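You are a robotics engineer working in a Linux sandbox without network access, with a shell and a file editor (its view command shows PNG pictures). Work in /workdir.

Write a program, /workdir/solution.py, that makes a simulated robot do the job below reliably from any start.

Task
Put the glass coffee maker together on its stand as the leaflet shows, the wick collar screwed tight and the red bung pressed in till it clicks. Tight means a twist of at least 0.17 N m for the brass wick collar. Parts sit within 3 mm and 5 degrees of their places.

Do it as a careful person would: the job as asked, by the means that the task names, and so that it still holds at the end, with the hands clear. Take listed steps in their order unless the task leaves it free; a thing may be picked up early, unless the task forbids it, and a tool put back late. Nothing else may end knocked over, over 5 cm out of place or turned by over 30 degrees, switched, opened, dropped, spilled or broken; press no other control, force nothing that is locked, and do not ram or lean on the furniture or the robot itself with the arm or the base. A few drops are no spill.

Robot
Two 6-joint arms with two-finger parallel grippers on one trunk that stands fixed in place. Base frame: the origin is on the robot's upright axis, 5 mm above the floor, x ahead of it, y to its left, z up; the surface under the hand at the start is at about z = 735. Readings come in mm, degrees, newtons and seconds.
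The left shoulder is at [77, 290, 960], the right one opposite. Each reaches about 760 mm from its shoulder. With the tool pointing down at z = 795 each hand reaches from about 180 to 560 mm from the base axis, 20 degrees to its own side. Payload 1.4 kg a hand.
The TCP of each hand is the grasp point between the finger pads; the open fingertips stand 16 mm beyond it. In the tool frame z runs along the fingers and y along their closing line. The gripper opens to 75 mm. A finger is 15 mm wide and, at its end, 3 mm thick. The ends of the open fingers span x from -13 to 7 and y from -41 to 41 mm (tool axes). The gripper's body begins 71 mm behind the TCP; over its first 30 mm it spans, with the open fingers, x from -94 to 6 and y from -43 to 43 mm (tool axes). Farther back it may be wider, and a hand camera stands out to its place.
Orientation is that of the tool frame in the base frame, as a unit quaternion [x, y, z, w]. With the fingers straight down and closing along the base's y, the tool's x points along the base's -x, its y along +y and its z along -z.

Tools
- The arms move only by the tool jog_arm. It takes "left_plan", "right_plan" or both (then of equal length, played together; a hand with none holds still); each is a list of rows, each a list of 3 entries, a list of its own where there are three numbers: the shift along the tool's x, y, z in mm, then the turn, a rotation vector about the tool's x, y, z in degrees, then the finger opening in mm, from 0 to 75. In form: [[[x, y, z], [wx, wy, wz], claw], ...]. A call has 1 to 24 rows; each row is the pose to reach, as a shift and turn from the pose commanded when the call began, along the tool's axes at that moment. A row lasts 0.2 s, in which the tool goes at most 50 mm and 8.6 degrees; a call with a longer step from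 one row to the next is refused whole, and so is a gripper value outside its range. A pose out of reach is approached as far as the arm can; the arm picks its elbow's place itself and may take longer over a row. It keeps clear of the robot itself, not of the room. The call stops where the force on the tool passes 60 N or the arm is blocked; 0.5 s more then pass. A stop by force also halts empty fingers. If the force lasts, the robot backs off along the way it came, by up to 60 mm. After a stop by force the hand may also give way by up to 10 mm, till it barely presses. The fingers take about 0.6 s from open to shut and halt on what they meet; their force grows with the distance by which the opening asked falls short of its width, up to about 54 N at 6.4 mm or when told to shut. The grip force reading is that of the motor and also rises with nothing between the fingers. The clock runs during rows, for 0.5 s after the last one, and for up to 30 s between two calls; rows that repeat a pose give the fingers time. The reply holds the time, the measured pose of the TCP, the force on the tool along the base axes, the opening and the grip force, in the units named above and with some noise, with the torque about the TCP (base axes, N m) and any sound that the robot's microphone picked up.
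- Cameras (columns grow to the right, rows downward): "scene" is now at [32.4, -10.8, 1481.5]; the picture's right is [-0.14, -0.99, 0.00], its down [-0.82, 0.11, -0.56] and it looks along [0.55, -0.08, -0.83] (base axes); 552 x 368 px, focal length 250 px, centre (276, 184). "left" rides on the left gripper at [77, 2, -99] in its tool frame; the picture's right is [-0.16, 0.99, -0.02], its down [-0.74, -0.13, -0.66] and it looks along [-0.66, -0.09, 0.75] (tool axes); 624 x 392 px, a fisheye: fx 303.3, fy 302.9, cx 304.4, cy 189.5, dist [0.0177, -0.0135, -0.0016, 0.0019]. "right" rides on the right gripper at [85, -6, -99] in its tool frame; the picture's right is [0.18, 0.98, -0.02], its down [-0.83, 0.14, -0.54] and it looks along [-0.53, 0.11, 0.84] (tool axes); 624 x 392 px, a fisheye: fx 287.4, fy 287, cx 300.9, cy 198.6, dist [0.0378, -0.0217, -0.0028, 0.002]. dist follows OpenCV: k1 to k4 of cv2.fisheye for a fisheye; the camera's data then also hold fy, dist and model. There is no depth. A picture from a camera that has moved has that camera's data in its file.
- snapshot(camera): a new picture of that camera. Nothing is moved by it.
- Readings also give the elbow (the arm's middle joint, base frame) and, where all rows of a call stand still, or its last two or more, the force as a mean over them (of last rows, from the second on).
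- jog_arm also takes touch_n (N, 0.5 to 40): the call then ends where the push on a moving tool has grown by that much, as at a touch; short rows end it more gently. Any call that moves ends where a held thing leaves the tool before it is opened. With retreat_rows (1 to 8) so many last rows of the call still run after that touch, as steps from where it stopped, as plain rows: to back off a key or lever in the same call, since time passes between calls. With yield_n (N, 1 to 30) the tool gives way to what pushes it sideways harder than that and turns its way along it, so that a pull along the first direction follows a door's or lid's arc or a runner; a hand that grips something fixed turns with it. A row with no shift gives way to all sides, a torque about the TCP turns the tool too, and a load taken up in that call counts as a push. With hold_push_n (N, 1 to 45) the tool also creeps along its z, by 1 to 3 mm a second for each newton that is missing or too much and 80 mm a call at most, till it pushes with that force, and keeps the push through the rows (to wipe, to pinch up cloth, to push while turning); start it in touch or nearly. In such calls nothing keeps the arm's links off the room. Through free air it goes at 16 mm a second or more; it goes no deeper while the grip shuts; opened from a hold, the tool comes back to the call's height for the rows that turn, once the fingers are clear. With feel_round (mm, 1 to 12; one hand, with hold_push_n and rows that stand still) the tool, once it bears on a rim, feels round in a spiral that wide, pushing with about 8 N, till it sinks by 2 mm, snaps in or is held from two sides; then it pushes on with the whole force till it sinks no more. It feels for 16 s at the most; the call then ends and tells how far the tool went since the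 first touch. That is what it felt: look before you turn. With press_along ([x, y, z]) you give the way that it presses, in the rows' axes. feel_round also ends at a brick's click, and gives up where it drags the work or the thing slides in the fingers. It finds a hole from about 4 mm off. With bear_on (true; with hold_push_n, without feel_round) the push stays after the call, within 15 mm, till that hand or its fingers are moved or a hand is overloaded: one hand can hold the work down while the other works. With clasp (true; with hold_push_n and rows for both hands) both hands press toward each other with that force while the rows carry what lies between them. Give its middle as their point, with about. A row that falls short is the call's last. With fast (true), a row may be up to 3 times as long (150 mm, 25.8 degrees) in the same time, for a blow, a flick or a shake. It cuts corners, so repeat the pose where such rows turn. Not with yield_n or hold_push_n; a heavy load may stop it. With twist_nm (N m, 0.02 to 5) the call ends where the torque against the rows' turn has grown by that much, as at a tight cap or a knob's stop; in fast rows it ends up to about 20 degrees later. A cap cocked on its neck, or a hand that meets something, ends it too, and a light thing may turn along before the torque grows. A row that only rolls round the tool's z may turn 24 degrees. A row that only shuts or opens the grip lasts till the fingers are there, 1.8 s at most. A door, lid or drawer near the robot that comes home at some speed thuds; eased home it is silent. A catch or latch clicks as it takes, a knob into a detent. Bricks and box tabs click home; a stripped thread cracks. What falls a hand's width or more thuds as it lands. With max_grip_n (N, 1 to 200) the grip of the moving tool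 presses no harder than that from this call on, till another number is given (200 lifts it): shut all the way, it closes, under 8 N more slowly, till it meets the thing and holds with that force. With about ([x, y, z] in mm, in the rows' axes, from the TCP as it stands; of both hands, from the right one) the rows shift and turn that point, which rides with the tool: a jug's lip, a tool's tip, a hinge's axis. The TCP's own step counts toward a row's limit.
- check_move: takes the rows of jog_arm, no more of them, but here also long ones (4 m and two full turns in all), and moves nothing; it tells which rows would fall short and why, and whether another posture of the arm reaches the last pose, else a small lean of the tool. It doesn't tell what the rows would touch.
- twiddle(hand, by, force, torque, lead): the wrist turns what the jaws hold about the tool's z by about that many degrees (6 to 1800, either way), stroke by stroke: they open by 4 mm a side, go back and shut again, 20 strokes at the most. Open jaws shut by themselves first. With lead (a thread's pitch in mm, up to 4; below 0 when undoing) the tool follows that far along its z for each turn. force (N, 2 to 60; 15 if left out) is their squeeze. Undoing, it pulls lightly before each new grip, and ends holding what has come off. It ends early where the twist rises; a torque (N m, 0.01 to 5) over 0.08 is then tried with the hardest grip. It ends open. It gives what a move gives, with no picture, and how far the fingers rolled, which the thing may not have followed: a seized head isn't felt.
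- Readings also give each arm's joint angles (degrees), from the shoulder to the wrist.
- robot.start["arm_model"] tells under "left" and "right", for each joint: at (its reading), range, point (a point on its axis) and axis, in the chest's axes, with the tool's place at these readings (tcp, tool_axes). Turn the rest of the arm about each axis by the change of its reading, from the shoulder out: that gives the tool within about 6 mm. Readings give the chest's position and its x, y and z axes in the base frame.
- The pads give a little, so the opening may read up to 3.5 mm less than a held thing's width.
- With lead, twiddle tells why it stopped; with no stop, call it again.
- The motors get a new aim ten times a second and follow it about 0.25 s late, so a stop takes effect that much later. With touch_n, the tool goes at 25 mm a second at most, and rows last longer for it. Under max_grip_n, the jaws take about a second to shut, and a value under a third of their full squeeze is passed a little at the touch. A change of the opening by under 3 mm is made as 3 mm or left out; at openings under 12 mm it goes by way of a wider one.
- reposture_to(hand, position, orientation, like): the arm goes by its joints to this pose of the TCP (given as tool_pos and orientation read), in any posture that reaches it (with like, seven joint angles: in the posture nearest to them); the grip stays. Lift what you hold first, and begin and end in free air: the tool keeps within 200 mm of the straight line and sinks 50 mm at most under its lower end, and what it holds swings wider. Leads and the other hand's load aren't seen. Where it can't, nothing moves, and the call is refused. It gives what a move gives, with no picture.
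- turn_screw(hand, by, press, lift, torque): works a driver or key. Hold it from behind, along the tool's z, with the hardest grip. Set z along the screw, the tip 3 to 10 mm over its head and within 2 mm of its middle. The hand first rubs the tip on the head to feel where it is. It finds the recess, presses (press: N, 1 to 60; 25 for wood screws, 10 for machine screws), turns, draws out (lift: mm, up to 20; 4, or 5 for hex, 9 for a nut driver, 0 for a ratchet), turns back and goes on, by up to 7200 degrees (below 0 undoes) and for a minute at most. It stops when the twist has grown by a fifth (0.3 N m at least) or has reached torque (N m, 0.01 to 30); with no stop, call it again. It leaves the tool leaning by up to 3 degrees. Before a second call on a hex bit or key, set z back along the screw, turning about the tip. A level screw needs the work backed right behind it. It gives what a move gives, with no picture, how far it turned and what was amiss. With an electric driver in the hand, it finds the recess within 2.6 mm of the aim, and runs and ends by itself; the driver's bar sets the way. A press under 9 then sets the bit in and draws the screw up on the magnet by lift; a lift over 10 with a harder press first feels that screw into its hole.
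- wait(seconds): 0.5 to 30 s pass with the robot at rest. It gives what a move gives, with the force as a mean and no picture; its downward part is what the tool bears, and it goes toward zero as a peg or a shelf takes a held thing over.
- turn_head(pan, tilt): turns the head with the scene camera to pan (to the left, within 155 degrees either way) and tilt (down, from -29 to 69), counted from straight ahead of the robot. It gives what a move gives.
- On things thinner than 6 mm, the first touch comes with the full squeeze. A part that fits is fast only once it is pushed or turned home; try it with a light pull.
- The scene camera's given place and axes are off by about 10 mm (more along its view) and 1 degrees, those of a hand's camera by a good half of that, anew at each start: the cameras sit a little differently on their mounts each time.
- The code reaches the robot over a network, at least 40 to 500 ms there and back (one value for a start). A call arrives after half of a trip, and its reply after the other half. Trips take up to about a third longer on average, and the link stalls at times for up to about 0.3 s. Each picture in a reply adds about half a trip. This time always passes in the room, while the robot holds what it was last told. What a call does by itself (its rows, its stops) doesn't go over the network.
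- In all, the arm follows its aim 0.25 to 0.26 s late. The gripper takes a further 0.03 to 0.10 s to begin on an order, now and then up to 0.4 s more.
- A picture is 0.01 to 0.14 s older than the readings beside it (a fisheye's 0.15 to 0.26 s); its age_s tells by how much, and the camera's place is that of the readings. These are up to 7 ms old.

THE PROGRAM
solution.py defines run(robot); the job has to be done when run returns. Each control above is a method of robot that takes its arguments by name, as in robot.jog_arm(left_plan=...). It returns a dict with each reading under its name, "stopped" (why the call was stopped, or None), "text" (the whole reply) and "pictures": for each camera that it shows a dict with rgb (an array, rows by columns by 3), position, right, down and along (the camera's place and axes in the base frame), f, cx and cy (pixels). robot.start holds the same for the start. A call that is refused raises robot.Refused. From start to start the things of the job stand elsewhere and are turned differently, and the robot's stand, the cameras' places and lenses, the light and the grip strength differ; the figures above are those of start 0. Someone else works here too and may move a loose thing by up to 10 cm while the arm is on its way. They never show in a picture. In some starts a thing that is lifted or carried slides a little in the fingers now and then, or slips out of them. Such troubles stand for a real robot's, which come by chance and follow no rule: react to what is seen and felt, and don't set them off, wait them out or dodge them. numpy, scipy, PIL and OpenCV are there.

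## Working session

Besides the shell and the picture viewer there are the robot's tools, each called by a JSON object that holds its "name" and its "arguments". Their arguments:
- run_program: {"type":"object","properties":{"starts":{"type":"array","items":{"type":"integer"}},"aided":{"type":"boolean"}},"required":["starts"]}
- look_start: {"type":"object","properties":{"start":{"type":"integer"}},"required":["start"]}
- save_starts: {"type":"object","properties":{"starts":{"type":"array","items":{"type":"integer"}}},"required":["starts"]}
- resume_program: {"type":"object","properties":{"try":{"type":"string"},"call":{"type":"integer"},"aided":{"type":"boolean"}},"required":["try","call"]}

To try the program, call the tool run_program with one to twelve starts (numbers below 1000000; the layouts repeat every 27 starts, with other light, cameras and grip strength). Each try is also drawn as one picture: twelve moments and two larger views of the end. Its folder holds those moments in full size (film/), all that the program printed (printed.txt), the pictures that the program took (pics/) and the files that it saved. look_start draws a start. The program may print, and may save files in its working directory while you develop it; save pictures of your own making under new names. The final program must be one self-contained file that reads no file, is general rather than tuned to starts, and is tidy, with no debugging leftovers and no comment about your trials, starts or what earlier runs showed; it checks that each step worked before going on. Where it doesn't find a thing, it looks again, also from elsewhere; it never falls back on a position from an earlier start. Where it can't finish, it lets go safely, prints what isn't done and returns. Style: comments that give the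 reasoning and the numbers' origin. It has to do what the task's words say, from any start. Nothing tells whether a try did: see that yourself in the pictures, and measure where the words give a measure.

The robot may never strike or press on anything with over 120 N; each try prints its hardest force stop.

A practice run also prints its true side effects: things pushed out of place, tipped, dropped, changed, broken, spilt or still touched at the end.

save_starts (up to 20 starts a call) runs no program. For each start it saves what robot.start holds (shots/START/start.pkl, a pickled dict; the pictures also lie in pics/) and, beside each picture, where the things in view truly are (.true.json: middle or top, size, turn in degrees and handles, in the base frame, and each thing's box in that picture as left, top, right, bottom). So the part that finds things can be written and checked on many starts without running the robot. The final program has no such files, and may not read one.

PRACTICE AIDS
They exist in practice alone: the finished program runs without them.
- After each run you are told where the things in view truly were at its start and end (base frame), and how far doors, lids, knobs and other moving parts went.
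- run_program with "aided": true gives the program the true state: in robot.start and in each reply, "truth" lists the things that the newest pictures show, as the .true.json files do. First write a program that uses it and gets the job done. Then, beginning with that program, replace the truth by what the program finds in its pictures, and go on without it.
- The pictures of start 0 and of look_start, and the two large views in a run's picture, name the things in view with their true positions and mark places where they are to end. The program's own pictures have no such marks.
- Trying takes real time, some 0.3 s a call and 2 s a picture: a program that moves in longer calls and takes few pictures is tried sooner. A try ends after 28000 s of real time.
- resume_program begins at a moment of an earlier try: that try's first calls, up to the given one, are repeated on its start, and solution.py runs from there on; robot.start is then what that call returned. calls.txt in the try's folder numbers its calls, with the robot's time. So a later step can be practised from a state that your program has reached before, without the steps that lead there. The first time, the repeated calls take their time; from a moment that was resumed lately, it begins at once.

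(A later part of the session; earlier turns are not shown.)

View /workdir/runs/069_start67/film.png

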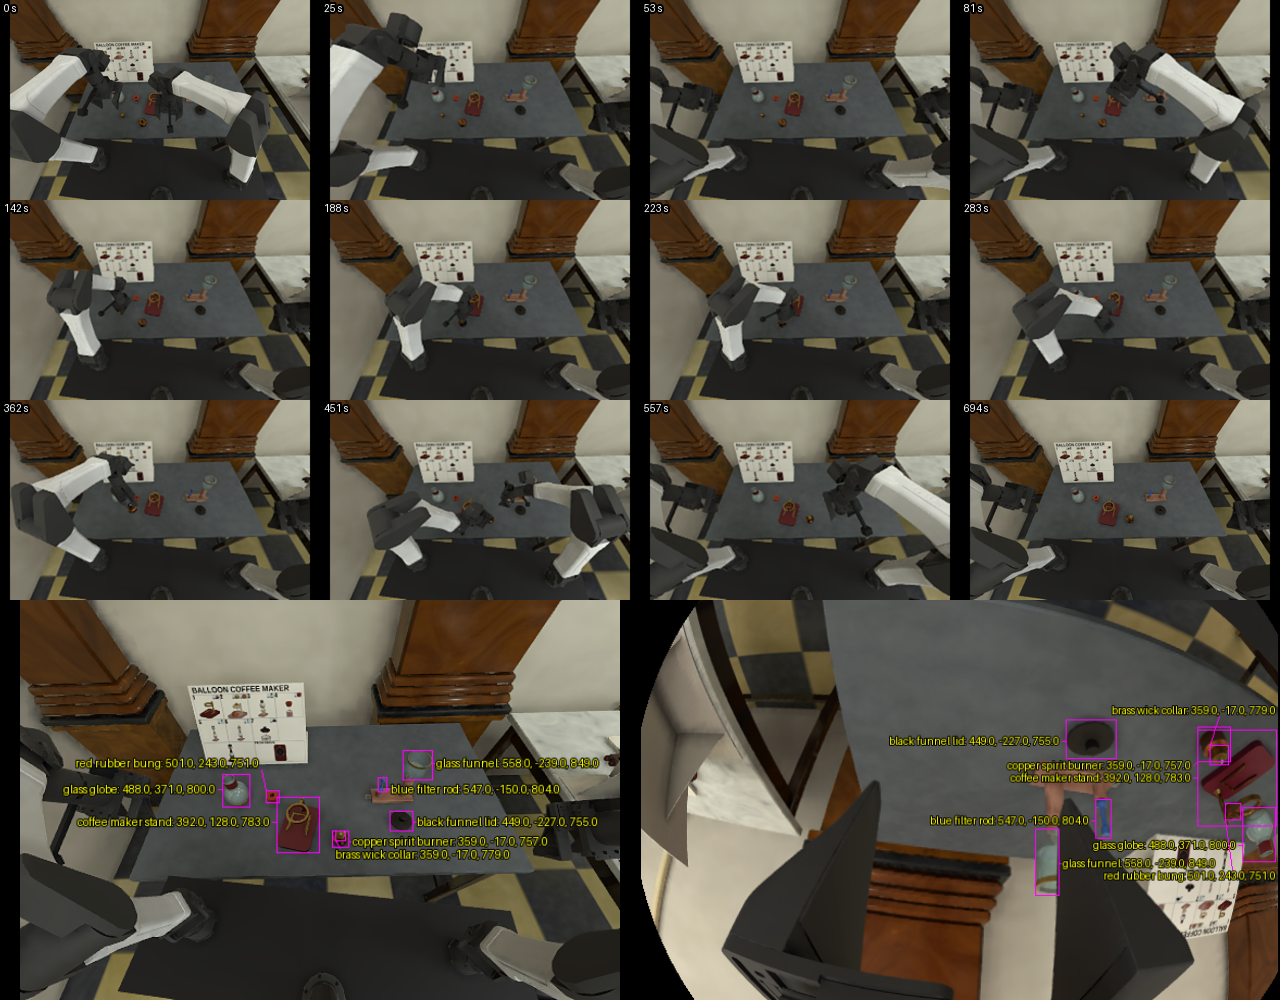

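```bash
cd /workdir && cat runs/069_start67/printed.txt; wc -l src/*.py; cat src/90_job.py
```

```text
The wick collar holds a twist of 0.37 N m.
Sliding the burner under the ring: no hand can bring the lamp to its place
Sliding the burner under the ring: no hand can bring the lamp to its place
Sliding the burner under the ring: no hand can bring the lamp to its place
Sliding the burner under the ring: no hand can bring the lamp to its place
Sliding the burner under the ring: no hand can bring the lamp to its place
Not done: Sliding the burner under the ring; Making way for the glassware; Setting the globe into the ring; Setting the bung into the globe; Pressing the bung in; Putting the funnel through the bung; Putting the filter rod into the funnel; Putting the lid on.
    12 src/05_head.py
   142 src/10_geometry.py
   105 src/20_arm.py
   140 src/25_view.py
   135 src/30_calib.py
    79 src/40_shapes.py
   101 src/45_parts.py
   112 src/50_fit.py
    80 src/55_search.py
    88 src/60_world.py
   337 src/70_rig.py
   417 src/80_sight.py
   476 src/85_handle.py
   441 src/90_job.py
    11 src/95_run.py
  2676 total


# ------------------------------------------------------------------- the job

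COLLAR_FOOT = 30.5     # above the burner's, when it is screwed down
STROKE = 106.0         # the wrist rolls 118 degrees either way
THREAD = 1150.0        # the collar seats after three turns
TABLE_PRESS = 22.0     # N; the table then holds the burner with 0.1 N m, twice what the thread runs with
TIGHT = 0.35           # N m; 0.17 are asked, and the reading is good to about 0.06
BUNG_PRESS = 53.0      # N; a push fit may take 42, friction costs a few, and the robot stops at 60
TRIES = 5
FINGERTIP, COLLAR_PADS = 14.2 * UP, HOLDS["collar"].depth * UP    # in the tool frame


class Job:
    """The leaflet's steps."""

    def __init__(self, robot):
        self.world = World()
        self.rig = Rig(robot, self.world)
        self.sight = Sight(self.rig)
        self.handler = Handler(self.rig, self.sight)
        self.returnable = set(RACK_SEATS)

    # ---- the wick collar

    def can_screw(self, hand, spot, spare=0):
        """Whether the hand, pointing down, can roll all the way round a burner at this spot."""
        rig, radial = self.rig, bearing(spot - self.rig.models[hand].base)
        touching = ("burner", "collar", "lamp", "table")
        for yaw in np.linspace(-STROKE, STROKE, 9):
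            joints = rig.solve(hand, Berth(spot).tool(nominal_grip("lamp", 0), radial + yaw), slack=4 + spare / 3)
            if joints is None or rig.clearance(hand, joints, HOLDS["lamp"].opening, touching) < 14 + spare:
                return False
        return 275 + spare < np.linalg.norm((spot - rig.models[hand].base)[:2]) < 425 - spare

    def workplace(self, name):
        """Have the burner stand where a hand can screw it; returns that hand."""
        handler, places = self.handler, self.world.places
        holder = handler.holder("collar")
        collar = self.rig.held(holder) if holder else places.get("collar", places.get(name))
        hands = sorted(HANDS, key=lambda hand: -SIDE[hand] * collar[1, 3])
        for _ in range(4):
            self.sight.step_back()
            stands = name in places and lean(places[name]) < 5 and places[name][2, 3] < self.world.table + 8
            if stands and self.can_screw(hands[0], places[name][:3, 3]):
                return hands[0]
            for hand in list(self.rig.loads):
                if self.rig.loads[hand][0] != name:
                    self.lay_aside(hand)
            spots = handler.free_spots(name, np.array([380, 200 * SIDE[hands[0]], 0]))
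            spot = next((spot for spot in spots if self.can_screw(hands[0], spot, spare=10)), None)
            if spot is None:
                hands.reverse()
            else:
                handler.put(handler.fetch(name, flat_berth(spot)), flat_berth(spot))
        raise Trouble("no room to screw the collar on")

    def start_collar(self):
        hand = self.workplace("burner")
        self.handler.fetch("collar", self.handler.seat_berth("collar", hands=(hand,), pitches=(0,)))
        if not self.can_screw(hand, self.world.places["burner"][:3, 3]):
            raise Trouble("something was moved into the way")
        self.handler.insert(hand, SEATS["collar"])
        self.run_down(hand, THREAD)

    def roll(self, hand, berth, grip, yaw, pace, press=0.0):
        """Roll the hand about the collar to a yaw (from the arm's own direction)."""
        rig, radial = self.rig, bearing(berth.position - self.rig.models[hand].base)
        start = wrap(hand_yaw(rig.tool(hand)) - radial)
        yaws = radial + np.linspace(start, yaw, int(abs(yaw - start) / 8) + 2)[1:]
        if not rig.follow(hand, [berth.tool(grip, yaw) for yaw in yaws], pace, -press * UP, COLLAR_PADS):
            raise Trouble("the hand was stopped while it turned the collar")
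        return start - yaw

    def run_down(self, hand, angle):
        """Turn the held collar down its thread, pressing so that the table holds the burner."""
        rig, world, handler = self.rig, self.world, self.handler
        while True:
            berth, grip = Berth(rig.held(hand)[:3, 3]), rig.loads[hand][1]
            for press in (TABLE_PRESS / 2, TABLE_PRESS):
                rig.follow(hand, [berth.tool(grip, hand_yaw(rig.tool(hand)))], 15, -press * UP, COLLAR_PADS)
            angle -= self.roll(hand, berth, grip, -STROKE, 28, TABLE_PRESS)
            self.roll(hand, berth, grip, -STROKE, 15)
            del rig.loads[hand]
            rig.grip(hand, HOLDS["lamp"].opening)
            # From here on the two count as one; the collar is at most 4.5 mm higher than that shape has it.
            world.places.pop("burner", None)
            world.loose.discard("burner")
            world.places["lamp"] = pose(np.r_[berth.position[:2], world.table])
            world.loose.add("lamp")
            berth, grip = Berth(world.places["lamp"][:3, 3] + 2 * UP), nominal_grip("lamp", 0)
            yaw = STROKE if angle > 0 else 0
            self.roll(hand, berth, grip, yaw, 36)
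            rig.adapt(hand)
            if not handler.close_on(hand, "lamp", grip, hand_yaw(rig.tool(hand)), backs=(2,)):
                raise Trouble("lost the collar while turning it")
            if angle <= 0:
                return

    def meeting(self, hand):
        """Where this hand can hold the lamp in the air by its collar while the other takes its body
        from the side: the berth, this hand's yaw, and the other's grip and yaw."""
        rig, other, best = self.rig, OTHER[hand], (-np.inf,)
        R = hand_axes(0, 90)
        side_grip = inverse(pose(11 * UP - 6 * R[:, 2], R))
        for x, y, height in product((340, 370, 400), (90, 130, 170, 210), (150, 175, 200)):
            berth = Berth(np.array([x, y * SIDE[hand], self.world.table + height]))
            across = bearing(berth.position - rig.models[other].base)
            T = berth.tool(side_grip, across)
            postures = [(other, rig.solve(other, T)), (other, rig.solve(other, backed(T, 70)))]
            postures += [(hand, rig.solve(hand, berth.tool(rig.loads[hand][1], across + yaw)))
                         for yaw in self.air_stroke(hand)]
            if all(joints is not None for _, joints in postures):
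                room, safe = (min(rig.clearance(arm, joints, touching=HANDS, wary=wary) for arm, joints in postures)
                              for wary in (False, True))
                slack = min(rig.models[arm].slack(joints) for arm, joints in postures)
                inland = min(*self.world.inland([berth.position]), INLAND)
                score = min(room, 30) + np.clip(safe, 0, 10) + min(slack, 12) + inland / 6 - height / 25
                best = max(best, (score, berth, across), key=lambda option: option[0]) if room > 12 else best
        if len(best) == 1:
            raise Trouble("no room for both hands at the burner")
        return best[1], best[2], side_grip

    @staticmethod
    def air_stroke(hand):
        """First and last yaw, from that of the other hand, between which the grippers clear each other."""
        return (10, -60) if hand == "left" else (60, -10)

    def twist(self, hand):
        """The torque about the vertical on the hand, as a mean of several readings."""
        return np.mean([self.rig.call("wait", seconds=0.5)[hand + "_wrist_torque"][2] for _ in range(4)])

    def lift_lamp(self):
        """Lift the burner by its collar with a hand that points down; returns that hand."""
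        rig, world, handler = self.rig, self.world, self.handler
        hand = handler.holder("lamp")
        if hand is None or abs(grip_pitch(rig.loads[hand][1])) > 8:
            hand = self.workplace("lamp")
            handler.fetch("lamp", Berth(world.places["lamp"][:3, 3], 35, hands=(hand,), pitches=(0,)))
        self.sight.rest(OTHER[hand])
        self.sight.rise(hand, world.table + 85)
        view, held = rig.look(hand), rig.held(hand)
        lifted, left = (self.sight.fit("burner", T, [2, 2, 2, 0, 0, 0], [view])
                        for T in (held, pose([*held[:2, 3], world.table])))
        if is_good(left) and left.share > lifted.share:
            rig.loads[hand] = "collar", rig.loads[hand][1] @ pose(COLLAR_FOOT * UP)
            world.places["burner"] = left.T
            world.loose.add("burner")
            raise Trouble("the collar has not caught its thread")
        self.sight.measure_grip(hand)
        return hand

    def take_body(self, hand, side_grip, across):
        """Shut this hand on the body of the burner that hangs from the other."""
        rig, lamp = self.rig, self.rig.held(OTHER[hand])
        for back in (30, 0):
            fit = self.sight.fit("lamp", lamp, [3, 3, 3, 1, 1, 0], [rig.look(hand)])
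            if not is_good(fit):
                raise Trouble("the second hand cannot see the burner")
            lamp = fit.T
            rig.settle(hand, backed(Berth(lamp[:3, 3]).tool(side_grip, across), back), 1.5 + back / 10)
        if abs(rig.grip(hand, 0, max_grip_n=40) - HOLDS["burner"].width) > 4:
            raise Trouble("the second hand missed the burner")

    def stroke(self, hand, berth, yaw, last):
        """Turn the collar in small steps up to the last yaw. True as soon as the twist that is felt says tight."""
        rig, grip, felt = self.rig, self.rig.loads[hand][1], 0.0
        while yaw > last:
            # Against a hard stop the two wrists' springs build up 0.09 N m a degree.
            yaw -= 4 if felt < TIGHT / 2 else 1.5
            rig.follow(hand, [berth.tool(grip, yaw)], 12)
            felt = rig.reply[hand + "_wrist_torque"][2]
            if felt > TIGHT - 0.05 and (twist := self.twist(hand)) > TIGHT:
                print(f"The wick collar holds a twist of {twist:.2f} N m.")
                rig.follow(hand, [berth.tool(grip, hand_yaw(rig.tool(hand)) + 2)], 10)
                return True
        return False

    def wrench(self, hand, first, last):
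        """Turn the collar stroke after stroke while the other hand holds the burner."""
        rig, load, berth = self.rig, self.rig.loads[hand], Berth(self.rig.held(hand)[:3, 3])
        for _ in range(int(THREAD / (first - last)) + 2):
            if self.stroke(hand, berth, first, last):
                return
            del rig.loads[hand]
            try:
                rig.grip(hand, HOLDS["lamp"].opening)
                rig.move(hand, berth.tool(load[1], first), pace=30)
                rig.settle(hand, berth.tool(load[1], first), 2)
            finally:
                rig.loads[hand] = load
                rig.grip(hand, 0)
        raise Trouble("the collar does not get tight")

    def screw_collar(self):
        rig = self.rig
        if "lamp" not in self.world.places and not self.handler.holder("lamp"):
            self.start_collar()
        hand = self.lift_lamp()
        berth, across, side_grip = self.meeting(hand)
        other, grip, (first, last) = OTHER[hand], rig.loads[hand][1], across + np.array(self.air_stroke(hand))
        rig.travel(hand, rig.solve(hand, berth.tool(grip, first)))
        if not self.sight.review(hand, berth.position - 130 * UP):    # the other hand's camera hangs that low
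            raise Trouble("something was moved")
        rig.grip(other, OPEN)
        rig.travel(other, rig.solve(other, backed(berth.tool(side_grip, across), 70)))
        try:
            self.take_body(other, side_grip, across)
            self.wrench(hand, first, last)
        finally:
            rig.grip(other, OPEN)
            rig.move(other, backed(rig.tool(other), 70))

    # ---- the burner

    def guide(self, distance):
        """A point of the guide's middle line on the plate, so far before the ring's middle."""
        return apply(self.world.places["stand"], [-distance, 0, Stand.PLATE_TOP])

    def place_lamp(self):
        """Stand the lamp in the mouth of the guide: nearer than 50 mm the fingers would meet the ring."""
        rig, handler = self.rig, self.handler
        hand = handler.fetch("lamp", flat_berth(self.guide(52), pitches=(50, 56)))
        yaw = handler.bring(hand, flat_berth(self.guide(52)))
        if not (self.sight.review(hand, self.guide(52), but="stand") and self.sight.confirm("stand", [rig.look(hand)])):
            raise Trouble("something was moved")
        handler.set_down(hand, flat_berth(self.guide(52)), yaw)
        self.world.loose.discard("stand")

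    def pusher(self, R, distance):
        """The tool's pose with these axes whose shut fingertips touch a lamp so far before its place."""
        lamp, ahead = self.guide(distance), self.world.places["stand"][:3, 0]
        T = pose(lamp - 26 * ahead + 13 * UP - R @ FINGERTIP, R)
        for _ in range(3):
            T = shifted(T, SHAPES["lamp"].distance(apply(T, gripper_points(0)) - lamp).min() * ahead)
        return T

    def push_stance(self, distance):
        """The hand and axes for the push. Only a gripper turned on its side fits between table and ring."""
        rig, options = self.rig, []
        for hand, yaw, pitch, roll in product(HANDS, range(-45, 46, 15), (40, 48, 56), (-90, -70, 70, 90)):
            R = hand_axes(bearing(self.world.places["stand"][:3, 0]) + yaw, pitch) @ turn([0, 0, roll])
            first, last = self.pusher(R, distance + 8), self.pusher(R, -2)
            natural = rig.solve(hand, first @ pose(axes=turn([0, 0, -roll])), slack=-8)
            postures = [None if natural is None else rig.solve(hand, first, natural + [0, 0, 0, 0, 0, -roll])]
            for T in (last, backed(first, 50)):
                postures.append(None if postures[-1] is None else rig.solve(hand, T, postures[0]))
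            if postures[-1] is not None:
                room = min(rig.clearance(hand, joints, 0, ("lamp",)) for joints in postures)
                score = 2 * min(room, 10) + min(*map(rig.models[hand].slack, postures), 12) - abs(yaw) / 6
                options += [(score, hand, R, postures[-1])] * (room > 4)
        if not options:
            raise Trouble("no hand can push the burner in")
        return max(options, key=lambda option: option[0])[1:]

    def slide_lamp(self):
        rig, world, handler = self.rig, self.world, self.handler

        def distance():
            return -apply(inverse(world.places["stand"]), world.places["lamp"][:3, 3])[0]

        if "lamp" in world.loose or handler.holder("lamp"):
            self.place_lamp()
        self.sight.step_back()
        hand, R, posture = self.push_stance(distance())
        rig.grip(hand, 0, max_grip_n=20)
        rig.travel(hand, posture)
        if not self.sight.review(hand, self.guide(110)):
            raise Trouble("something was moved")
        view = rig.look(hand)
        if not (self.sight.confirm("stand", [view]) and self.sight.confirm("lamp", [view])):
            raise Trouble("cannot see the burner on the stand")
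        rig.settle(hand, self.pusher(R, distance() + 8))
        rig.move(hand, self.pusher(R, -2), pace=2.5, free=False)
        # The burner weighs 3 N, so it slides with 2 at most. Till it meets the guide's end,
        # each newton more takes the soft arm some 3 mm on.
        for force in (1.5, 2.5, 3.5):
            ahead, before = world.places["stand"][:3, 0], apply(rig.tool(hand), FINGERTIP)
            rig.follow(hand, [self.pusher(R, 0)], 2.5, force * ahead, FINGERTIP)
            if force > 2 and (apply(rig.tool(hand), FINGERTIP) - before) @ ahead < 1:
                break
        rig.move(hand, self.pusher(R, 30), pace=6)
        rig.move(hand, backed(rig.tool(hand), 30), pace=8)
        if not handler.is_home("lamp", hand):
            raise Trouble("the burner is not under the ring")

    # ---- the glassware

    def make_way(self):
        """Bring the bung and the lid forward if the glassware on the stand would shut the hands off from them."""
        handler, places = self.handler, self.world.places
        for name in ("bung", "lid"):
            self.withdraw()
            present = dict(places)
            try:
                for part in hosts(name)[-2::-1]:
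                    places[part] = pose(handler.home(part))
                goal = handler.seat_berth(name)
                if handler.plan(name, handler.source(name), goal):
                    continue
                berth = handler.stopover(name, goal, lambda berth: True)
            finally:
                places.update(present)
            handler.put(handler.fetch(name, berth), berth)
        self.withdraw()

    def assemble(self, name):
        handler, T = self.handler, self.world.places.get(name)
        if T is not None and handler.on_host(name, T):    # an earlier try has left it there
            hand = self.sight.watcher(T[:3, 3])
            self.sight.check(name, hand)
            if handler.on_host(name, self.world.places[name]) and handler.is_home(name, hand):
                return
        hand = handler.holder(name)
        if not (hand and handler.has_entered(hand, SEATS[name])):
            hand = handler.fetch(name, handler.seat_berth(name))
        handler.insert(hand, SEATS[name])
        handler.release(hand)
        if name != "bung" and not handler.is_home(name, hand):
            raise Trouble(f"the {name} does not sit right")

    def press_bung(self):
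        """Press on the bung's top with both fingertips, harder and harder, till it snaps in."""
        rig, world = self.rig, self.world
        self.sight.step_back()
        world.places["bung"] = pose(self.handler.home("bung"))
        top, tip = apply(world.places["bung"], SHAPES["bung"].height * UP), FINGERTIP + [5.5, 0, 0]
        hand = min(HANDS, key=lambda hand: np.linalg.norm(top - rig.models[hand].base))
        # The steeper the hand, the less the push bends its soft wrist.
        steepest = (hand_axes(bearing(top - rig.models[hand].base), pitch) for pitch in range(10, 50, 3))
        R = next((R for R in steepest if rig.solve(hand, pose(top + 25 * UP - R @ tip, R)) is not None), None)
        if R is None:
            raise Trouble("the bung is out of reach")
        rig.grip(hand, 27)    # the tips then stand midway between the bung's hole and its edge
        above = pose(top + 25 * UP - R @ tip, R)
        rig.travel(hand, rig.solve(hand, above))
        for height in (9, 4):
            if not self.sight.confirm("bung", [rig.look(hand)]):
                raise Trouble("cannot see the bung in the globe's neck")
            T = pose(apply(world.places["bung"], SHAPES["bung"].height * UP) - R @ tip, R)
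            rig.settle(hand, shifted(T, height * UP))
        rig.move(hand, shifted(T, -2 * UP), pace=2, free=False)
        T, model = rig.tool(hand), rig.models[hand]
        for force in np.arange(BUNG_PRESS % 4 + 4, BUNG_PRESS + 1, 4):
            # An aim that is 200 mm ahead of the tool counts as a blocked arm, except in a held push.
            aim, options = model.chain(rig.aim[hand])[0], {}
            if apart(aim, model.chain(rig.motors[hand])[0])[0] > 150:
                options = dict(hold_push_n=float(min(force, 45)), press_along=(-aim[2, :3]).tolist())
                rig.aim_unsure[hand] = True
            if not rig.follow(hand, [T], 14, -force * UP, tip, **options) or "snap" in rig.heard:
                break
        rig.follow(hand, [T], 20)
        for share in (0.4, 1, 1):
            rig.move(hand, between(T, above, share), pace=6, free=rig.tool(hand)[2, 3] > T[2, 3] + 3)
        if "snap" not in rig.heard:
            raise Trouble("the bung has not clicked")
        print("The bung has clicked.")
        if not self.handler.is_home("bung", hand):
            raise Trouble("the bung does not sit right")

    # ---- the whole

    def lay_aside(self, hand):
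        """Put the held part down safely: back into the rack, or onto a free spot of the table."""
        rig, handler, (name, grip) = self.rig, self.handler, self.rig.loads[hand]
        if name in self.returnable:
            self.returnable.remove(name)    # should this fail, the next try takes the table
            return handler.put_back(hand)
        for berth in handler.free_berths(name, rig.held(hand)[:3, 3]):
            if handler.stance(hand, name, grip, berth)[1] is not None:
                return handler.put(hand, berth)
        raise Trouble(f"no room to put the {name} down")

    def follow_fall(self, name):
        """Expect a part that has slipped out where it would be if it fell straight down."""
        world, below = self.world, self.world.places[name][:2, 3]
        if name in RACK_SEATS and world.in_rack(name):
            world.places[name] = pose(self.handler.home(name, RACK_SEATS[name]))
        elif self.handler.has_seat(name) and np.linalg.norm(self.handler.home(name)[:2] - below) < 12:
            world.places[name] = pose(self.handler.home(name))
        else:
            spot = apply(inverse(world.places["stand"]), [[*below, world.table + 5]])
            on_plate = SHAPES["stand"].distance(spot)[0] < 0
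            world.places[name] = resting(name, np.r_[below, world.table + Stand.PLATE_TOP * on_plate], RESTS[name][0])
            world.loose.add(name)

    def recover(self, trouble):
        """Get back to a state from which a step can be tried again."""
        rig = self.rig
        if isinstance(trouble, Dropped):
            self.follow_fall(trouble.name)
        for hand in HANDS:
            if hand not in rig.loads and rig.opening[hand] == 0 and rig.width(hand) > 3:
                rig.relax(hand)
                rig.grip(hand, min(rig.width(hand) + 20, OPEN))
            if hand in rig.loads:
                self.sight.measure_grip(hand)
                name = rig.loads[hand][0]
                seats = (SEATS[name], RACK_SEATS[name]) if name in RACK_SEATS else ()
                if any(self.handler.has_entered(hand, seat) for seat in seats):
                    return    # it has slid down into the seat, and is best let down further
            rig.back_off(hand)
        if isinstance(trouble, Dropped):
            self.sight.step_back()
            self.sight.check(trouble.name)
        self.sight.refresh()

    def attempt(self, text, step):
        """Do a step, with some more tries if it goes wrong. False if it cannot be done."""
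        trouble = None
        for _ in range(TRIES):
            try:
                if trouble:
                    self.recover(trouble)
                step()
                return True
            except Exception as error:    # whatever it is, the hands must not be left with glass in them
                trouble = error
                print(f"{text}: {error}")
        return False

    def withdraw(self):
        for hand in HANDS:
            if hand in self.rig.loads:
                self.lay_aside(hand)
            if hand in self.rig.loads:
                raise Trouble("something was moved")
        self.sight.step_back()

    def steps(self):
        return [("Finding the parts", self.sight.survey),
                ("Screwing the wick collar tight", self.screw_collar),
                ("Sliding the burner under the ring", self.slide_lamp),
                ("Making way for the glassware", self.make_way),
                ("Setting the globe into the ring", lambda: self.assemble("globe")),
                ("Setting the bung into the globe", lambda: self.assemble("bung")),
                ("Pressing the bung in", self.press_bung),
                ("Putting the funnel through the bung", lambda: self.assemble("funnel")),
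                ("Putting the filter rod into the funnel", lambda: self.assemble("rod")),
                ("Putting the lid on", lambda: self.assemble("lid"))]
```

```bash
cd /workdir && cat src/85_handle.py
```

```text
# ----------------------------------------------------------------- handling

# How each part is held: the height above its foot and the depth along the tool's z at which the
# pads meet it, its width there, the opening for the approach, the squeeze (N; glass and rubber get little),
# the lift that frees it, and the hand's pitches, best first. Steep hands don't reach high or far;
# flat ones, beyond 50 degrees, have their camera on the table when they take a low part.
Hold = namedtuple("Hold", "height depth width opening squeeze lift pitches")
HOLDS = {
    "collar": Hold(11.0, 8, 30.0, 52, 200, 35, (0, 15, 30, 42)),
    "burner": Hold(14.0, 8, 52.0, 75, 30, 35, (25, 12, 38, 0, 46)),
    "lamp": Hold(40.0, 8, 30.0, 46, 200, 35, (50, 56, 40, 25, 0)),
    "globe": Hold(107.0, 2, 42.4, 68, 30, 35, (50, 40, 58, 66, 74)),
    "bung": Hold(23.5, 8, 43.0, 66, 9, 35, (36, 44, 26, 50, 15)),
    "funnel": Hold(146.0, 4, 72.0, 75, 25, 118, (70, 78, 86, 62)),    # low, to miss the wider rim
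    "rod": Hold(91.0, 8, 13.2, 30, 25, 48, (44, 50, 56, 62, 68)),
    "lid": Hold(27.0, 8, 22.0, 46, 25, 35, (44, 50, 36, 25)),
}
# Where each part goes: onto which other, the height of its foot in that one's frame when home,
# how much higher it is when its tip is level with the mouth, and the height above which the other's
# edges belong to that mouth; all of these follow from the shapes. Then the push (N) that beds it
# down, and by how many degrees it leans on arrival, because a flatter hand reaches higher.
Seat = namedtuple("Seat", "host height entry mouth push lean")
SEATS = {
    "collar": Seat("burner", 35.0, 3.0, 20.0, 4, 0),
    "lamp": Seat("stand", Stand.PLATE_TOP, 0.0, 12.0, 0, 0),
    "globe": Seat("stand", 75.5, 8.5, 12.0, 2, 0),
    "bung": Seat("globe", 110.5, 14.5, 92.0, 7, 0),
    "funnel": Seat("bung", -73.3, 100.0, 14.0, 3, 0),
    "rod": Seat("funnel", 86.5, 105.5, 140.0, 0, 22),
    "lid": Seat("funnel", 185.4, 6.6, 140.0, 0, 8),
}
RACK_SEATS = {name: Seat(post, RACK_FOOT[name], SHAPES[post].height - RACK_FOOT[name], SHAPES[post].height / 2, 0, 0)
              for name, post in RACK_POSTS.items()}
HOVER = 20.0    # how far above the mouth a part arrives
LEDGE = 24.5    # how far above its place the rod is when its tip is level with the top of the funnel's stem
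Plan = namedtuple("Plan", "score hand pitch")


def hosts(name):
    """The parts that bear this one when it is home, from the top down."""
    return (SEATS[name].host, *hosts(SEATS[name].host)) if name in SEATS else ()


def neighbours(name, seat):
    """The parts that this one comes near in a seat."""
    return (seat.host, *hosts(seat.host)) + ("rod",) * (name == "lid")


def hold_for(name, pitch):
    """The lamp's collar can only be had from above; from other sides it is taken by its body."""
    return HOLDS["burner" if name == "lamp" and not -12 < pitch < 66 else name]


def nominal_grip(name, pitch):
    """The part's pose in the tool frame when it is taken as intended."""
    hold, R = hold_for(name, pitch), hand_axes(0, pitch)
    # Fingers that come from below reach up past that spot, so theirs lies lower.
    return inverse(pose((hold.height - 9 * max(R[2, 2], 0)) * UP - hold.depth * R[:, 2], R))


@lru_cache(maxsize=None)
def can_hold(name, pitch):
    """Whether the fingers, at this pitch, meet no wider part of the thing first."""
    fingers = gripper_points(round(hold_for(name, pitch).width))
    return SHAPES[name].distance(apply(inverse(nominal_grip(name, pitch)), fingers)).min() > -1.5


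def rod_drop(grip):
    """How far the rod slides home alone: its tip is well in the stem, but the open fingers must stay off the rim."""
    fingers = apply(inverse(nominal_grip("rod", grip_pitch(grip))), gripper_points(HOLDS["rod"].opening))
    return next((drop for drop in range(15, 21)
                 if SHAPES["funnel"].distance(fingers + (SEATS["rod"].height + drop) * UP).min() > 4), 21)


def backed(T, distance):
    return shifted(T, -distance * T[:3, 2])


class Berth(namedtuple("Berth", "position rise lean touching hands pitches tilt heading",
                       defaults=(0, 0, (), HANDS, None, 0, None))):
    """A place for a part's foot; how high above it the part must be able to come, and its lean there;
    the things that it and the fingers may come near; and the hands and pitches that will do. A part
    that lies has a tilt, and a heading toward which its top points unless that is left to the hand."""

    def tool(self, grip, yaw, height=0.0):
        """The tool's pose, at that yaw, that has the held part so high above the place."""
        side = np.copysign(1, grip_pitch(grip))    # a tilted part is always held from its upper side
        yaw = yaw if self.heading is None else self.heading + 180 * (side < 0)
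        tilt = side * self.tilt - self.lean * max(height, 0) / max(self.rise, 1)
        R = turn([0, 0, yaw]) @ turn([0, tilt, 0]) @ turn([0, 0, -hand_yaw(inverse(grip))])
        return pose(self.position + height * UP, R) @ inverse(grip)

    def opening(self, hold):
        """A part that has fallen may lie close to something, so the fingers come with just 4 mm to spare a side."""
        return hold.opening if self.heading is None else min(hold.opening, hold.width + 8)

    def offsets(self):
        """The hand's yaws that are worth trying, from the arm's own direction. A part is laid down
        across that direction, since only sideways does the wrist lean far enough both ways to right it."""
        if self.heading is not None:
            return [0]
        return [90, -90] if TOPPLING < self.tilt < 180 else sorted(range(-90, 91, 15), key=abs)


def flat_berth(position, **options):
    """For leaving a part on something flat: it comes in along the fingers, to just above it."""
    return Berth(position + 6 * UP, **options)


class Handler:
    """Taking parts, putting them down and fitting them together."""

    def __init__(self, rig, sight):
        self.rig, self.sight, self.world = rig, sight, rig.world
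        self.missed = []    # the tool's poses in which the part in question could not be had

    # ---- planning

    def stance(self, hand, name, grip, berth, later=False):
        """Score and yaw of the best heading for a hand to have a part at a berth, or (-inf, None).

        For later, it doesn't count what the hand holds and where the other arm is now.
        """
        rig, opening, best = self.rig, berth.opening(hold_for(name, grip_pitch(grip))), (-np.inf, None)
        radial = bearing(berth.position - rig.models[hand].base)
        touching = ("table", name, *berth.touching, *HANDS * later)
        for offset in berth.offsets():
            T = berth.tool(grip, radial + offset)
            postures = [rig.solve(hand, T)]
            for other in (berth.tool(grip, radial + offset, berth.rise), backed(T, 60)):
                postures.append(None if postures[-1] is None else rig.solve(hand, other, postures[0]))
            if postures[-1] is None:
                continue
            room = min(rig.clearance(hand, joints, opening, touching, bare=later) for joints in postures)
            score = min(room, 20) + min(*map(rig.models[hand].slack, postures), 14) - abs(offset) / 15
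            score -= 12 * sum(apart(T, missed)[0] < 8 and apart(T, missed)[1] < 3 for missed in self.missed)
            if room > 3 and score > best[0]:
                best = (score, radial + offset)
            if best[0] > 33 - abs(offset) / 15:
                break
        return best

    def has_seat(self, name):
        """Whether this is a part that is let down into another, and that one stands ready."""
        return name not in ("burner", "lamp") and SEATS[name].host in self.world.places

    def on_host(self, name, T):
        return self.has_seat(name) and np.linalg.norm(T[:3, 3] - self.home(name)) < 30

    def source(self, name, T=None):
        """The berth from which a part is taken. If it leans a little, the spot where the pads meet it counts."""
        T, hold = self.world.places[name] if T is None else T, HOLDS[name]
        touching = neighbours(name, SEATS[name]) if self.on_host(name, T) else ()
        if TOPPLING < lean(T) < 165:
            return Berth(T[:3, 3], 35, touching=touching, tilt=lean(T), heading=bearing(T[:3, 2]))
        foot = apply(T, hold.height * UP) - np.copysign(hold.height, T[2, 2]) * UP
        return Berth(foot, hold.lift, touching=touching, tilt=180 * (T[2, 2] < 0))

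    def plan(self, name, source, goal):
        """The best hand and pitch with which to carry a part from one berth to another, or None."""
        plans = [Plan(-np.inf, "", 0)]
        for hand, (rank, pitch) in product(goal.hands, enumerate(goal.pitches or HOLDS[name].pitches)):
            if can_hold(name, pitch) and all(plan.score < 34 - 1.5 * rank for plan in plans):
                grip = nominal_grip(name, pitch)
                score = self.stance(hand, name, grip, source, later=True)[0]
                score = min(score, self.stance(hand, name, grip, goal, later=True)[0]) if score > -np.inf else score
                plans.append(Plan(score - 1.5 * rank, hand, pitch))
        return max(plans) if max(plans).score > -np.inf else None

    def free_spots(self, name, around):
        """Places on the table with room for a part, the nearest to a point first."""
        world, radius = self.world, SHAPES[name].radius
        spots = PLOTS[::5, ::5].reshape(-1, 3) + world.table * UP
        spots = spots[(np.abs(spots - [420, 0, 0])[:, :2] <= [120, 340]).all(1)]    # where a steep hand reaches
        room = np.array([world.clearance(spot[None] + 10 * UP, ignore=("table", name)) for spot in spots]) - radius
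        inland = world.inland(spots)
        cost = np.hypot(*(spots - around)[:, :2].T) - 3 * np.minimum(room, 55) - 3 * np.minimum(inland, INLAND)
        return [spots[n] for n in np.argsort(cost) if room[n] > 22 and inland[n] > radius + 15]

    def free_berths(self, name, around):
        """Berths on the table for a part, from upright to upside down."""
        spots = self.free_spots(name, np.array([380, np.clip(around[1], -250, 250), 0]))[:48:4]
        for tilt in sorted({*RESTS[name], max(RESTS[name][0], TOPPLING - 8)}):
            yield from (flat_berth(np.r_[spot[:2], resting(name, spot, tilt)[2, 3]], tilt=tilt) for spot in spots)

    def stopover(self, name, goal, reaches):
        """A free berth that passes a test and from which some hand can take the part on to the goal."""
        for spot in self.free_spots(name, goal.position * [0.85, 0.7, 1])[::3] if name not in RACK_FOOT else ():
            if reaches(flat_berth(spot)) and self.plan(name, self.source(name, pose(spot)), goal):
                return flat_berth(spot)
        raise Trouble(f"no hand can bring the {name} to its place")

    # ---- taking and leaving

    def holder(self, name):
        return next((hand for hand, load in self.rig.loads.items() if load[0] == name), None)

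    def close_on(self, hand, name, grip, yaw, backs=(25, 0)):
        """Bring the open fingers round a part and shut them. False if it is not there."""
        rig, hold = self.rig, hold_for(name, grip_pitch(grip))
        # Each look is from nearer and leaves less way to go by dead reckoning.
        for back in backs:
            if not self.sight.confirm(name, [rig.look(hand)]):
                return False
            tolerance = min(1.2 + back / 10, (hold.opening - hold.width) / 3.5)
            rig.settle(hand, backed(self.source(name).tool(grip, yaw), back), tolerance)
        rig.span[hand] = rig.grip(hand, 0, max_grip_n=hold.squeeze)
        give = 12 if name == "bung" else 4.5    # the pads give by up to 3.5 mm, rubber more
        if not -give < rig.span[hand] - hold.width < 2:
            return False
        grip = inverse(rig.tool(hand)) @ self.world.places.pop(name)
        grip = spun(grip, hand_yaw(inverse(grip)))               # its y along the closing line
        grip[1, 3] -= apply(grip, hold.height * UP)[1]           # the pads have centred it
        rig.loads[hand] = name, grip
        self.world.loose.discard(name)
        return True

    def pick(self, name, plan):
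        """Take a part and lift it, unless it or a neighbour turns out to be elsewhere."""
        rig, hold, hand = self.rig, hold_for(name, plan.pitch), plan.hand
        self.sight.rest(OTHER[hand])
        grip, source = nominal_grip(name, plan.pitch), self.source(name)
        yaw = self.stance(hand, name, grip, source)[1]
        if yaw is None:
            return
        self.missed.append(source.tool(grip, yaw))
        rig.travel(hand, rig.solve(hand, backed(source.tool(grip, yaw), 60), rig.solve(hand, source.tool(grip, yaw))))
        rig.grip(hand, source.opening(hold))
        if not self.sight.review(hand, source.tool(grip, yaw)[:3, 3], but=name):
            return
        if not self.close_on(hand, name, grip, yaw):
            rig.grip(hand, source.opening(hold))
            rig.move(hand, backed(source.tool(grip, yaw), 60), pace=8)
            self.sight.check(name, hand)
            return
        self.missed.clear()
        rig.lift(hand, shifted(rig.tool(hand), source.rise * UP))
        self.sight.measure_grip(hand)

    def release(self, hand):
        """Let go and back out along the fingers."""
        rig, name = self.rig, self.rig.loads[hand][0]
        if name != "lid":    # that is too light to need it, and any move drags it off centre
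            rig.relax(hand)
        self.world.places[name] = rig.held(hand)
        del rig.loads[hand]
        rig.grip(hand, np.clip(rig.span[hand] + 16, HOLDS[name].opening, OPEN))
        rig.move(hand, backed(rig.tool(hand), 60), pace=8)

    def bring(self, hand, berth):
        """Carry the held part to where it comes in to a berth; returns the hand's yaw there.

        Before a seat it stops short for a look, since a part that has slid down would strike the seat.
        """
        rig = self.rig
        self.sight.rest(OTHER[hand])
        for short in (60, 0) if berth.rise else (0,):
            name, grip = rig.loads[hand]
            yaw = self.stance(hand, name, grip, berth)[1]
            if yaw is None:
                raise Trouble(f"no room to put the {name} down")
            target = backed(berth.tool(grip, yaw, berth.rise), short if berth.rise else 55)
            joints = rig.solve(hand, target, rig.solve(hand, berth.tool(grip, yaw)))
            if not short or joints is not None and rig.clearance(hand, joints) > 12:
                rig.travel(hand, joints)
                self.sight.measure_grip(hand)
        return yaw

    def set_down(self, hand, berth, yaw):
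        rig, (name, grip) = self.rig, self.rig.loads[hand]
        rig.settle(hand, berth.tool(grip, yaw))
        # The arm is soft: an aim 2.5 mm too low presses with less than a newton.
        rig.move(hand, berth.tool(grip, yaw, -8.5), pace=2.5, free=False)
        self.release(hand)
        if berth.tilt < TOPPLING:
            foot = self.world.table if berth.tilt else berth.position[2] - 6
            self.world.places[name] = pose([*self.world.places[name][:2, 3], foot])

    def put(self, hand, berth):
        """Leave the held part on the table, unless something has been moved near the berth."""
        name = self.rig.loads[hand][0]
        yaw = self.bring(hand, berth)
        if self.sight.review(hand, berth.position):
            self.set_down(hand, berth, yaw)
            self.world.loose.add(name)
            if berth.tilt or not self.sight.confirm(name, [self.rig.look(hand)]):
                self.sight.check(name, hand)

    def put_back(self, hand):
        """Return the held part to the rack."""
        name = self.rig.loads[hand][0]
        self.insert(hand, RACK_SEATS[name])
        self.release(hand)
        self.world.places[name] = pose(self.home(name, RACK_SEATS[name]))

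    def turn_over(self, name):
        """Stand a fallen part up, or else lay it down so that the next go can."""
        source = self.source(name)
        for berth in self.free_berths(name, source.position):
            elsewhere = np.linalg.norm(berth.position - source.position) > 50
            if (-10 if elsewhere else 10) < source.tilt - berth.tilt < 115:
                # At best the hand leans as far one way to take it as the other way to leave it.
                pitches = [side * ((source.tilt + berth.tilt) / 2 + more)
                           for more in sorted(range(-48, 49, 8), key=abs) for side in (1, -1)]
                plan = self.plan(name, source, berth._replace(pitches=pitches))
                if plan:
                    self.pick(name, plan)
                    return self.put(plan.hand, berth) if self.holder(name) else None
        raise Trouble(f"no hand can stand the {name} up again")

    def fetch(self, name, goal):
        """Get a part into a hand that can take it to the goal, by way of a stopover if none can at once."""
        for _ in range(10):
            hand = self.holder(name)
            if hand:
                self.sight.rest(OTHER[hand])
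                grip = self.rig.loads[hand][1]

                def reaches(berth):
                    return self.stance(hand, name, grip, berth)[1] is not None

                suits = not goal.pitches or np.abs(np.subtract(goal.pitches, grip_pitch(grip))).min() < 7
                # A part that has slid so far that the lift did not free it needs a new grip.
                stuck = name in RACK_SEATS and self.has_entered(hand, RACK_SEATS[name])
                if hand in goal.hands and suits and not stuck and reaches(goal):
                    return hand
                if name in RACK_SEATS:
                    self.put_back(hand)
                else:
                    self.put(hand, self.stopover(name, goal, reaches))
                continue
            self.sight.step_back()
            source = self.source(name)
            plan = self.plan(name, source, goal)
            if plan:
                self.pick(name, plan)
            elif source.tilt:
                self.turn_over(name)
            else:
                stopover = self.stopover(name, goal, lambda berth: self.plan(name, source, berth))
                self.pick(name, self.plan(name, source, stopover))
        raise Trouble(f"cannot get hold of the {name}")

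    # ---- fitting

    def home(self, name, seat=None):
        """Where the part's foot is in a seat: its own, if none is given."""
        seat = seat or SEATS[name]
        return apply(self.world.places[seat.host], seat.mouth * UP) + (seat.height - seat.mouth) * UP

    def seat_berth(self, name, seat=None, **options):
        seat = seat or SEATS[name]
        return Berth(self.home(name, seat), seat.entry + HOVER, seat.lean, neighbours(name, seat), **options)

    def height_over(self, hand, berth):
        return (self.rig.held(hand)[:3, 3] - berth.position)[2]

    def has_entered(self, hand, seat):
        """Whether the held part's stem is down in the seat."""
        tip = self.rig.held(hand)[:3, 3] - self.home(self.rig.loads[hand][0], seat)
        return seat.entry > 20 and np.hypot(*tip[:2]) < 12 and tip[2] < seat.entry - 4

    def gauge(self, hand, seat, views, spread):
        """Fit the held part against its seat, in the other hand's views and a new one of its own."""
        rig, name = self.rig, self.rig.loads[hand][0]
        sway = 1.0 if SHAPES[name].height > 50 else 0.5
        return self.sight.relate(name, rig.held(hand), [spread, spread, spread / 2, sway, sway, 0], seat,
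                                 views + [rig.look(hand)], HOLDS[name].height / 2 * UP)

    def line_up(self, hand, seat, yaw):
        """Hold the part just over the mouth."""
        rig, name = self.rig, self.rig.loads[hand][0]
        berth, spread = self.seat_berth(name, seat), 3.0
        mouth = berth.position + seat.entry * UP
        views = self.sight.watch(OTHER[hand], [mouth, mouth + 25 * UP], through=berth.touching)
        for attempt in range(4):
            fit = self.gauge(hand, seat, views, spread)
            if not is_good(fit):
                raise Trouble(f"cannot see the {name} over the {seat.host}")
            grip = inverse(rig.tool(hand)) @ fit.T
            rig.loads[hand] = name, grip
            if attempt and np.linalg.norm((fit.T[:3, 3] - berth.position)[:2]) < 1.3:
                return
            rig.settle(hand, berth.tool(grip, yaw, seat.entry + 5), 0.8, grip[:3, 3])
            views, spread = [rig.look(OTHER[hand])], 1.0

    def enter(self, hand, seat, yaw):
        """Get the held part's tip into the mouth. What lands on the rim instead holds the soft arm up."""
        rig, name = self.rig, self.rig.loads[hand][0]
        berth, has_stem = self.seat_berth(name, seat), name in RACK_SEATS
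        depth = 14 if has_stem else 7    # a stem must also pass 6 mm of countersink
        inside = seat.entry - depth if seat.entry > depth else -1
        rig.settle(hand, berth.tool(rig.loads[hand][1], yaw, seat.entry + 10), 2.5)
        for attempt in range(4):
            self.line_up(hand, seat, yaw)
            # A stem that is held up swings away from the hand, so it is on the far side that it catches.
            nearer = -0.6 * attempt * has_stem * heading(yaw)
            rig.ease(hand, shifted(berth.tool(rig.loads[hand][1], yaw, inside), nearer), rows=10 + 5 * has_stem)
            is_in = self.height_over(hand, berth) < inside + 4
            # The lid has 3 mm of play, and what the parts under it are off comes on top of that.
            if is_in and name == "lid":
                fit = self.gauge(hand, seat, [rig.look(OTHER[hand])], 1.5)
                is_in = np.linalg.norm((fit.T[:3, 3] - berth.position)[:2]) < 1.1 + 0.3 * attempt
            if is_in:
                return
            rig.move(hand, shifted(rig.tool(hand), 8 * UP), pace=3)
        raise Trouble(f"the {name} does not find the way into the {seat.host}")

    def insert(self, hand, seat):
        """Bring the held part to a seat and lower it in."""
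        rig, berth = self.rig, self.seat_berth(self.rig.loads[hand][0], seat)
        if self.has_entered(hand, seat):
            return self.lower(hand, seat, hand_yaw(rig.tool(hand)))
        yaw = self.bring(hand, berth)
        if not self.sight.review(hand, berth.position):
            raise Trouble("something was moved")
        load = rig.loads[hand]
        try:
            self.enter(hand, seat, yaw)
            self.sight.rest(OTHER[hand])
            self.lower(hand, seat, yaw)
        except Trouble:
            # Lining up books the arm's own error at this posture to the grip, where it must not stay.
            if hand in rig.loads:
                rig.loads[hand] = load
            raise

    def lower(self, hand, seat, yaw):
        """Let the part that has entered a seat down all the way."""
        rig, (name, grip) = self.rig, self.rig.loads[hand]
        berth, lowest = self.seat_berth(name, seat), rod_drop(grip) if seat is SEATS["rod"] else 0
        halts = [height for height in (seat.entry - 30, seat.entry - 60)
                 if lowest < height < self.height_over(hand, berth)]
        for height in (*halts, lowest):
            if seat is SEATS["rod"] and height < LEDGE < self.height_over(hand, berth):
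                self.find_stem(hand, berth, yaw, height)
            elif seat is not SEATS["lid"]:    # which is down as soon as it has entered
                rig.move(hand, berth.tool(grip, yaw, height), pace=3.5, free=False)
            if height == 0 and seat.push:
                self.bear(hand, berth.tool(grip, yaw), seat.push, apply(grip, HOLDS[name].height * UP))
            # On the way, the joints' friction alone can hold the part up by 7 mm.
            if self.height_over(hand, berth) > height + (10 if height in halts else 6):
                rig.lift(hand, berth.tool(grip, yaw, berth.rise))
                raise Trouble(f"the {name} sticks in the {seat.host}")

    def find_stem(self, hand, berth, yaw, inside):
        """The funnel's stem opens in a flat ledge. A rod's tip that lands on that is tried a little to each side."""
        rig, grip = self.rig, self.rig.loads[hand][1]
        for aside in np.array([(0, 0, 0), (2.5, 0, 0), (-2.5, 0, 0), (0, 2.5, 0), (0, -2.5, 0), (0, 0, 0)]):
            rig.settle(hand, shifted(berth.tool(grip, yaw, LEDGE + 7), aside), 0.8, grip[:3, 3])
            rig.ease(hand, shifted(berth.tool(grip, yaw, inside), aside), rows=10)
            if self.height_over(hand, berth) < inside + 3.5:
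                return

    def bear(self, hand, T, push, point):
        """Push down for a moment."""
        for force in (*np.linspace(0, push, int(push / 4) + 2)[1:], 0):
            self.rig.follow(hand, [T], 8, -force * UP, point)

    def is_home(self, name, hand):
        """Whether a part that has been let go sits well within the 3 mm and 5 degrees that are allowed."""
        seat, home = SEATS[name], pose(self.home(name))
        mouth, pivot = home[:3, 3] + max(seat.entry, 10) * UP, max(seat.entry, 10) * UP
        self.world.places[name], views = home, [self.rig.look(hand)]
        for watcher in (OTHER[hand], hand, None):
            fit = self.sight.relate(name, home, [2, 2, 2.5, 2, 2, 0], seat, views, pivot)
            miss = middle(name, fit.T) - middle(name, home)
            miss[2] = max(miss[2], 0)    # it cannot be too deep
            if is_good(fit) and np.linalg.norm(miss) < 2.6 and lean(fit.T) < 4:
                return True
            if watcher:
                views += self.sight.watch(watcher, [mouth], through=(name, *hosts(name)))
        self.world.places[name] = fit.T
        return False
```

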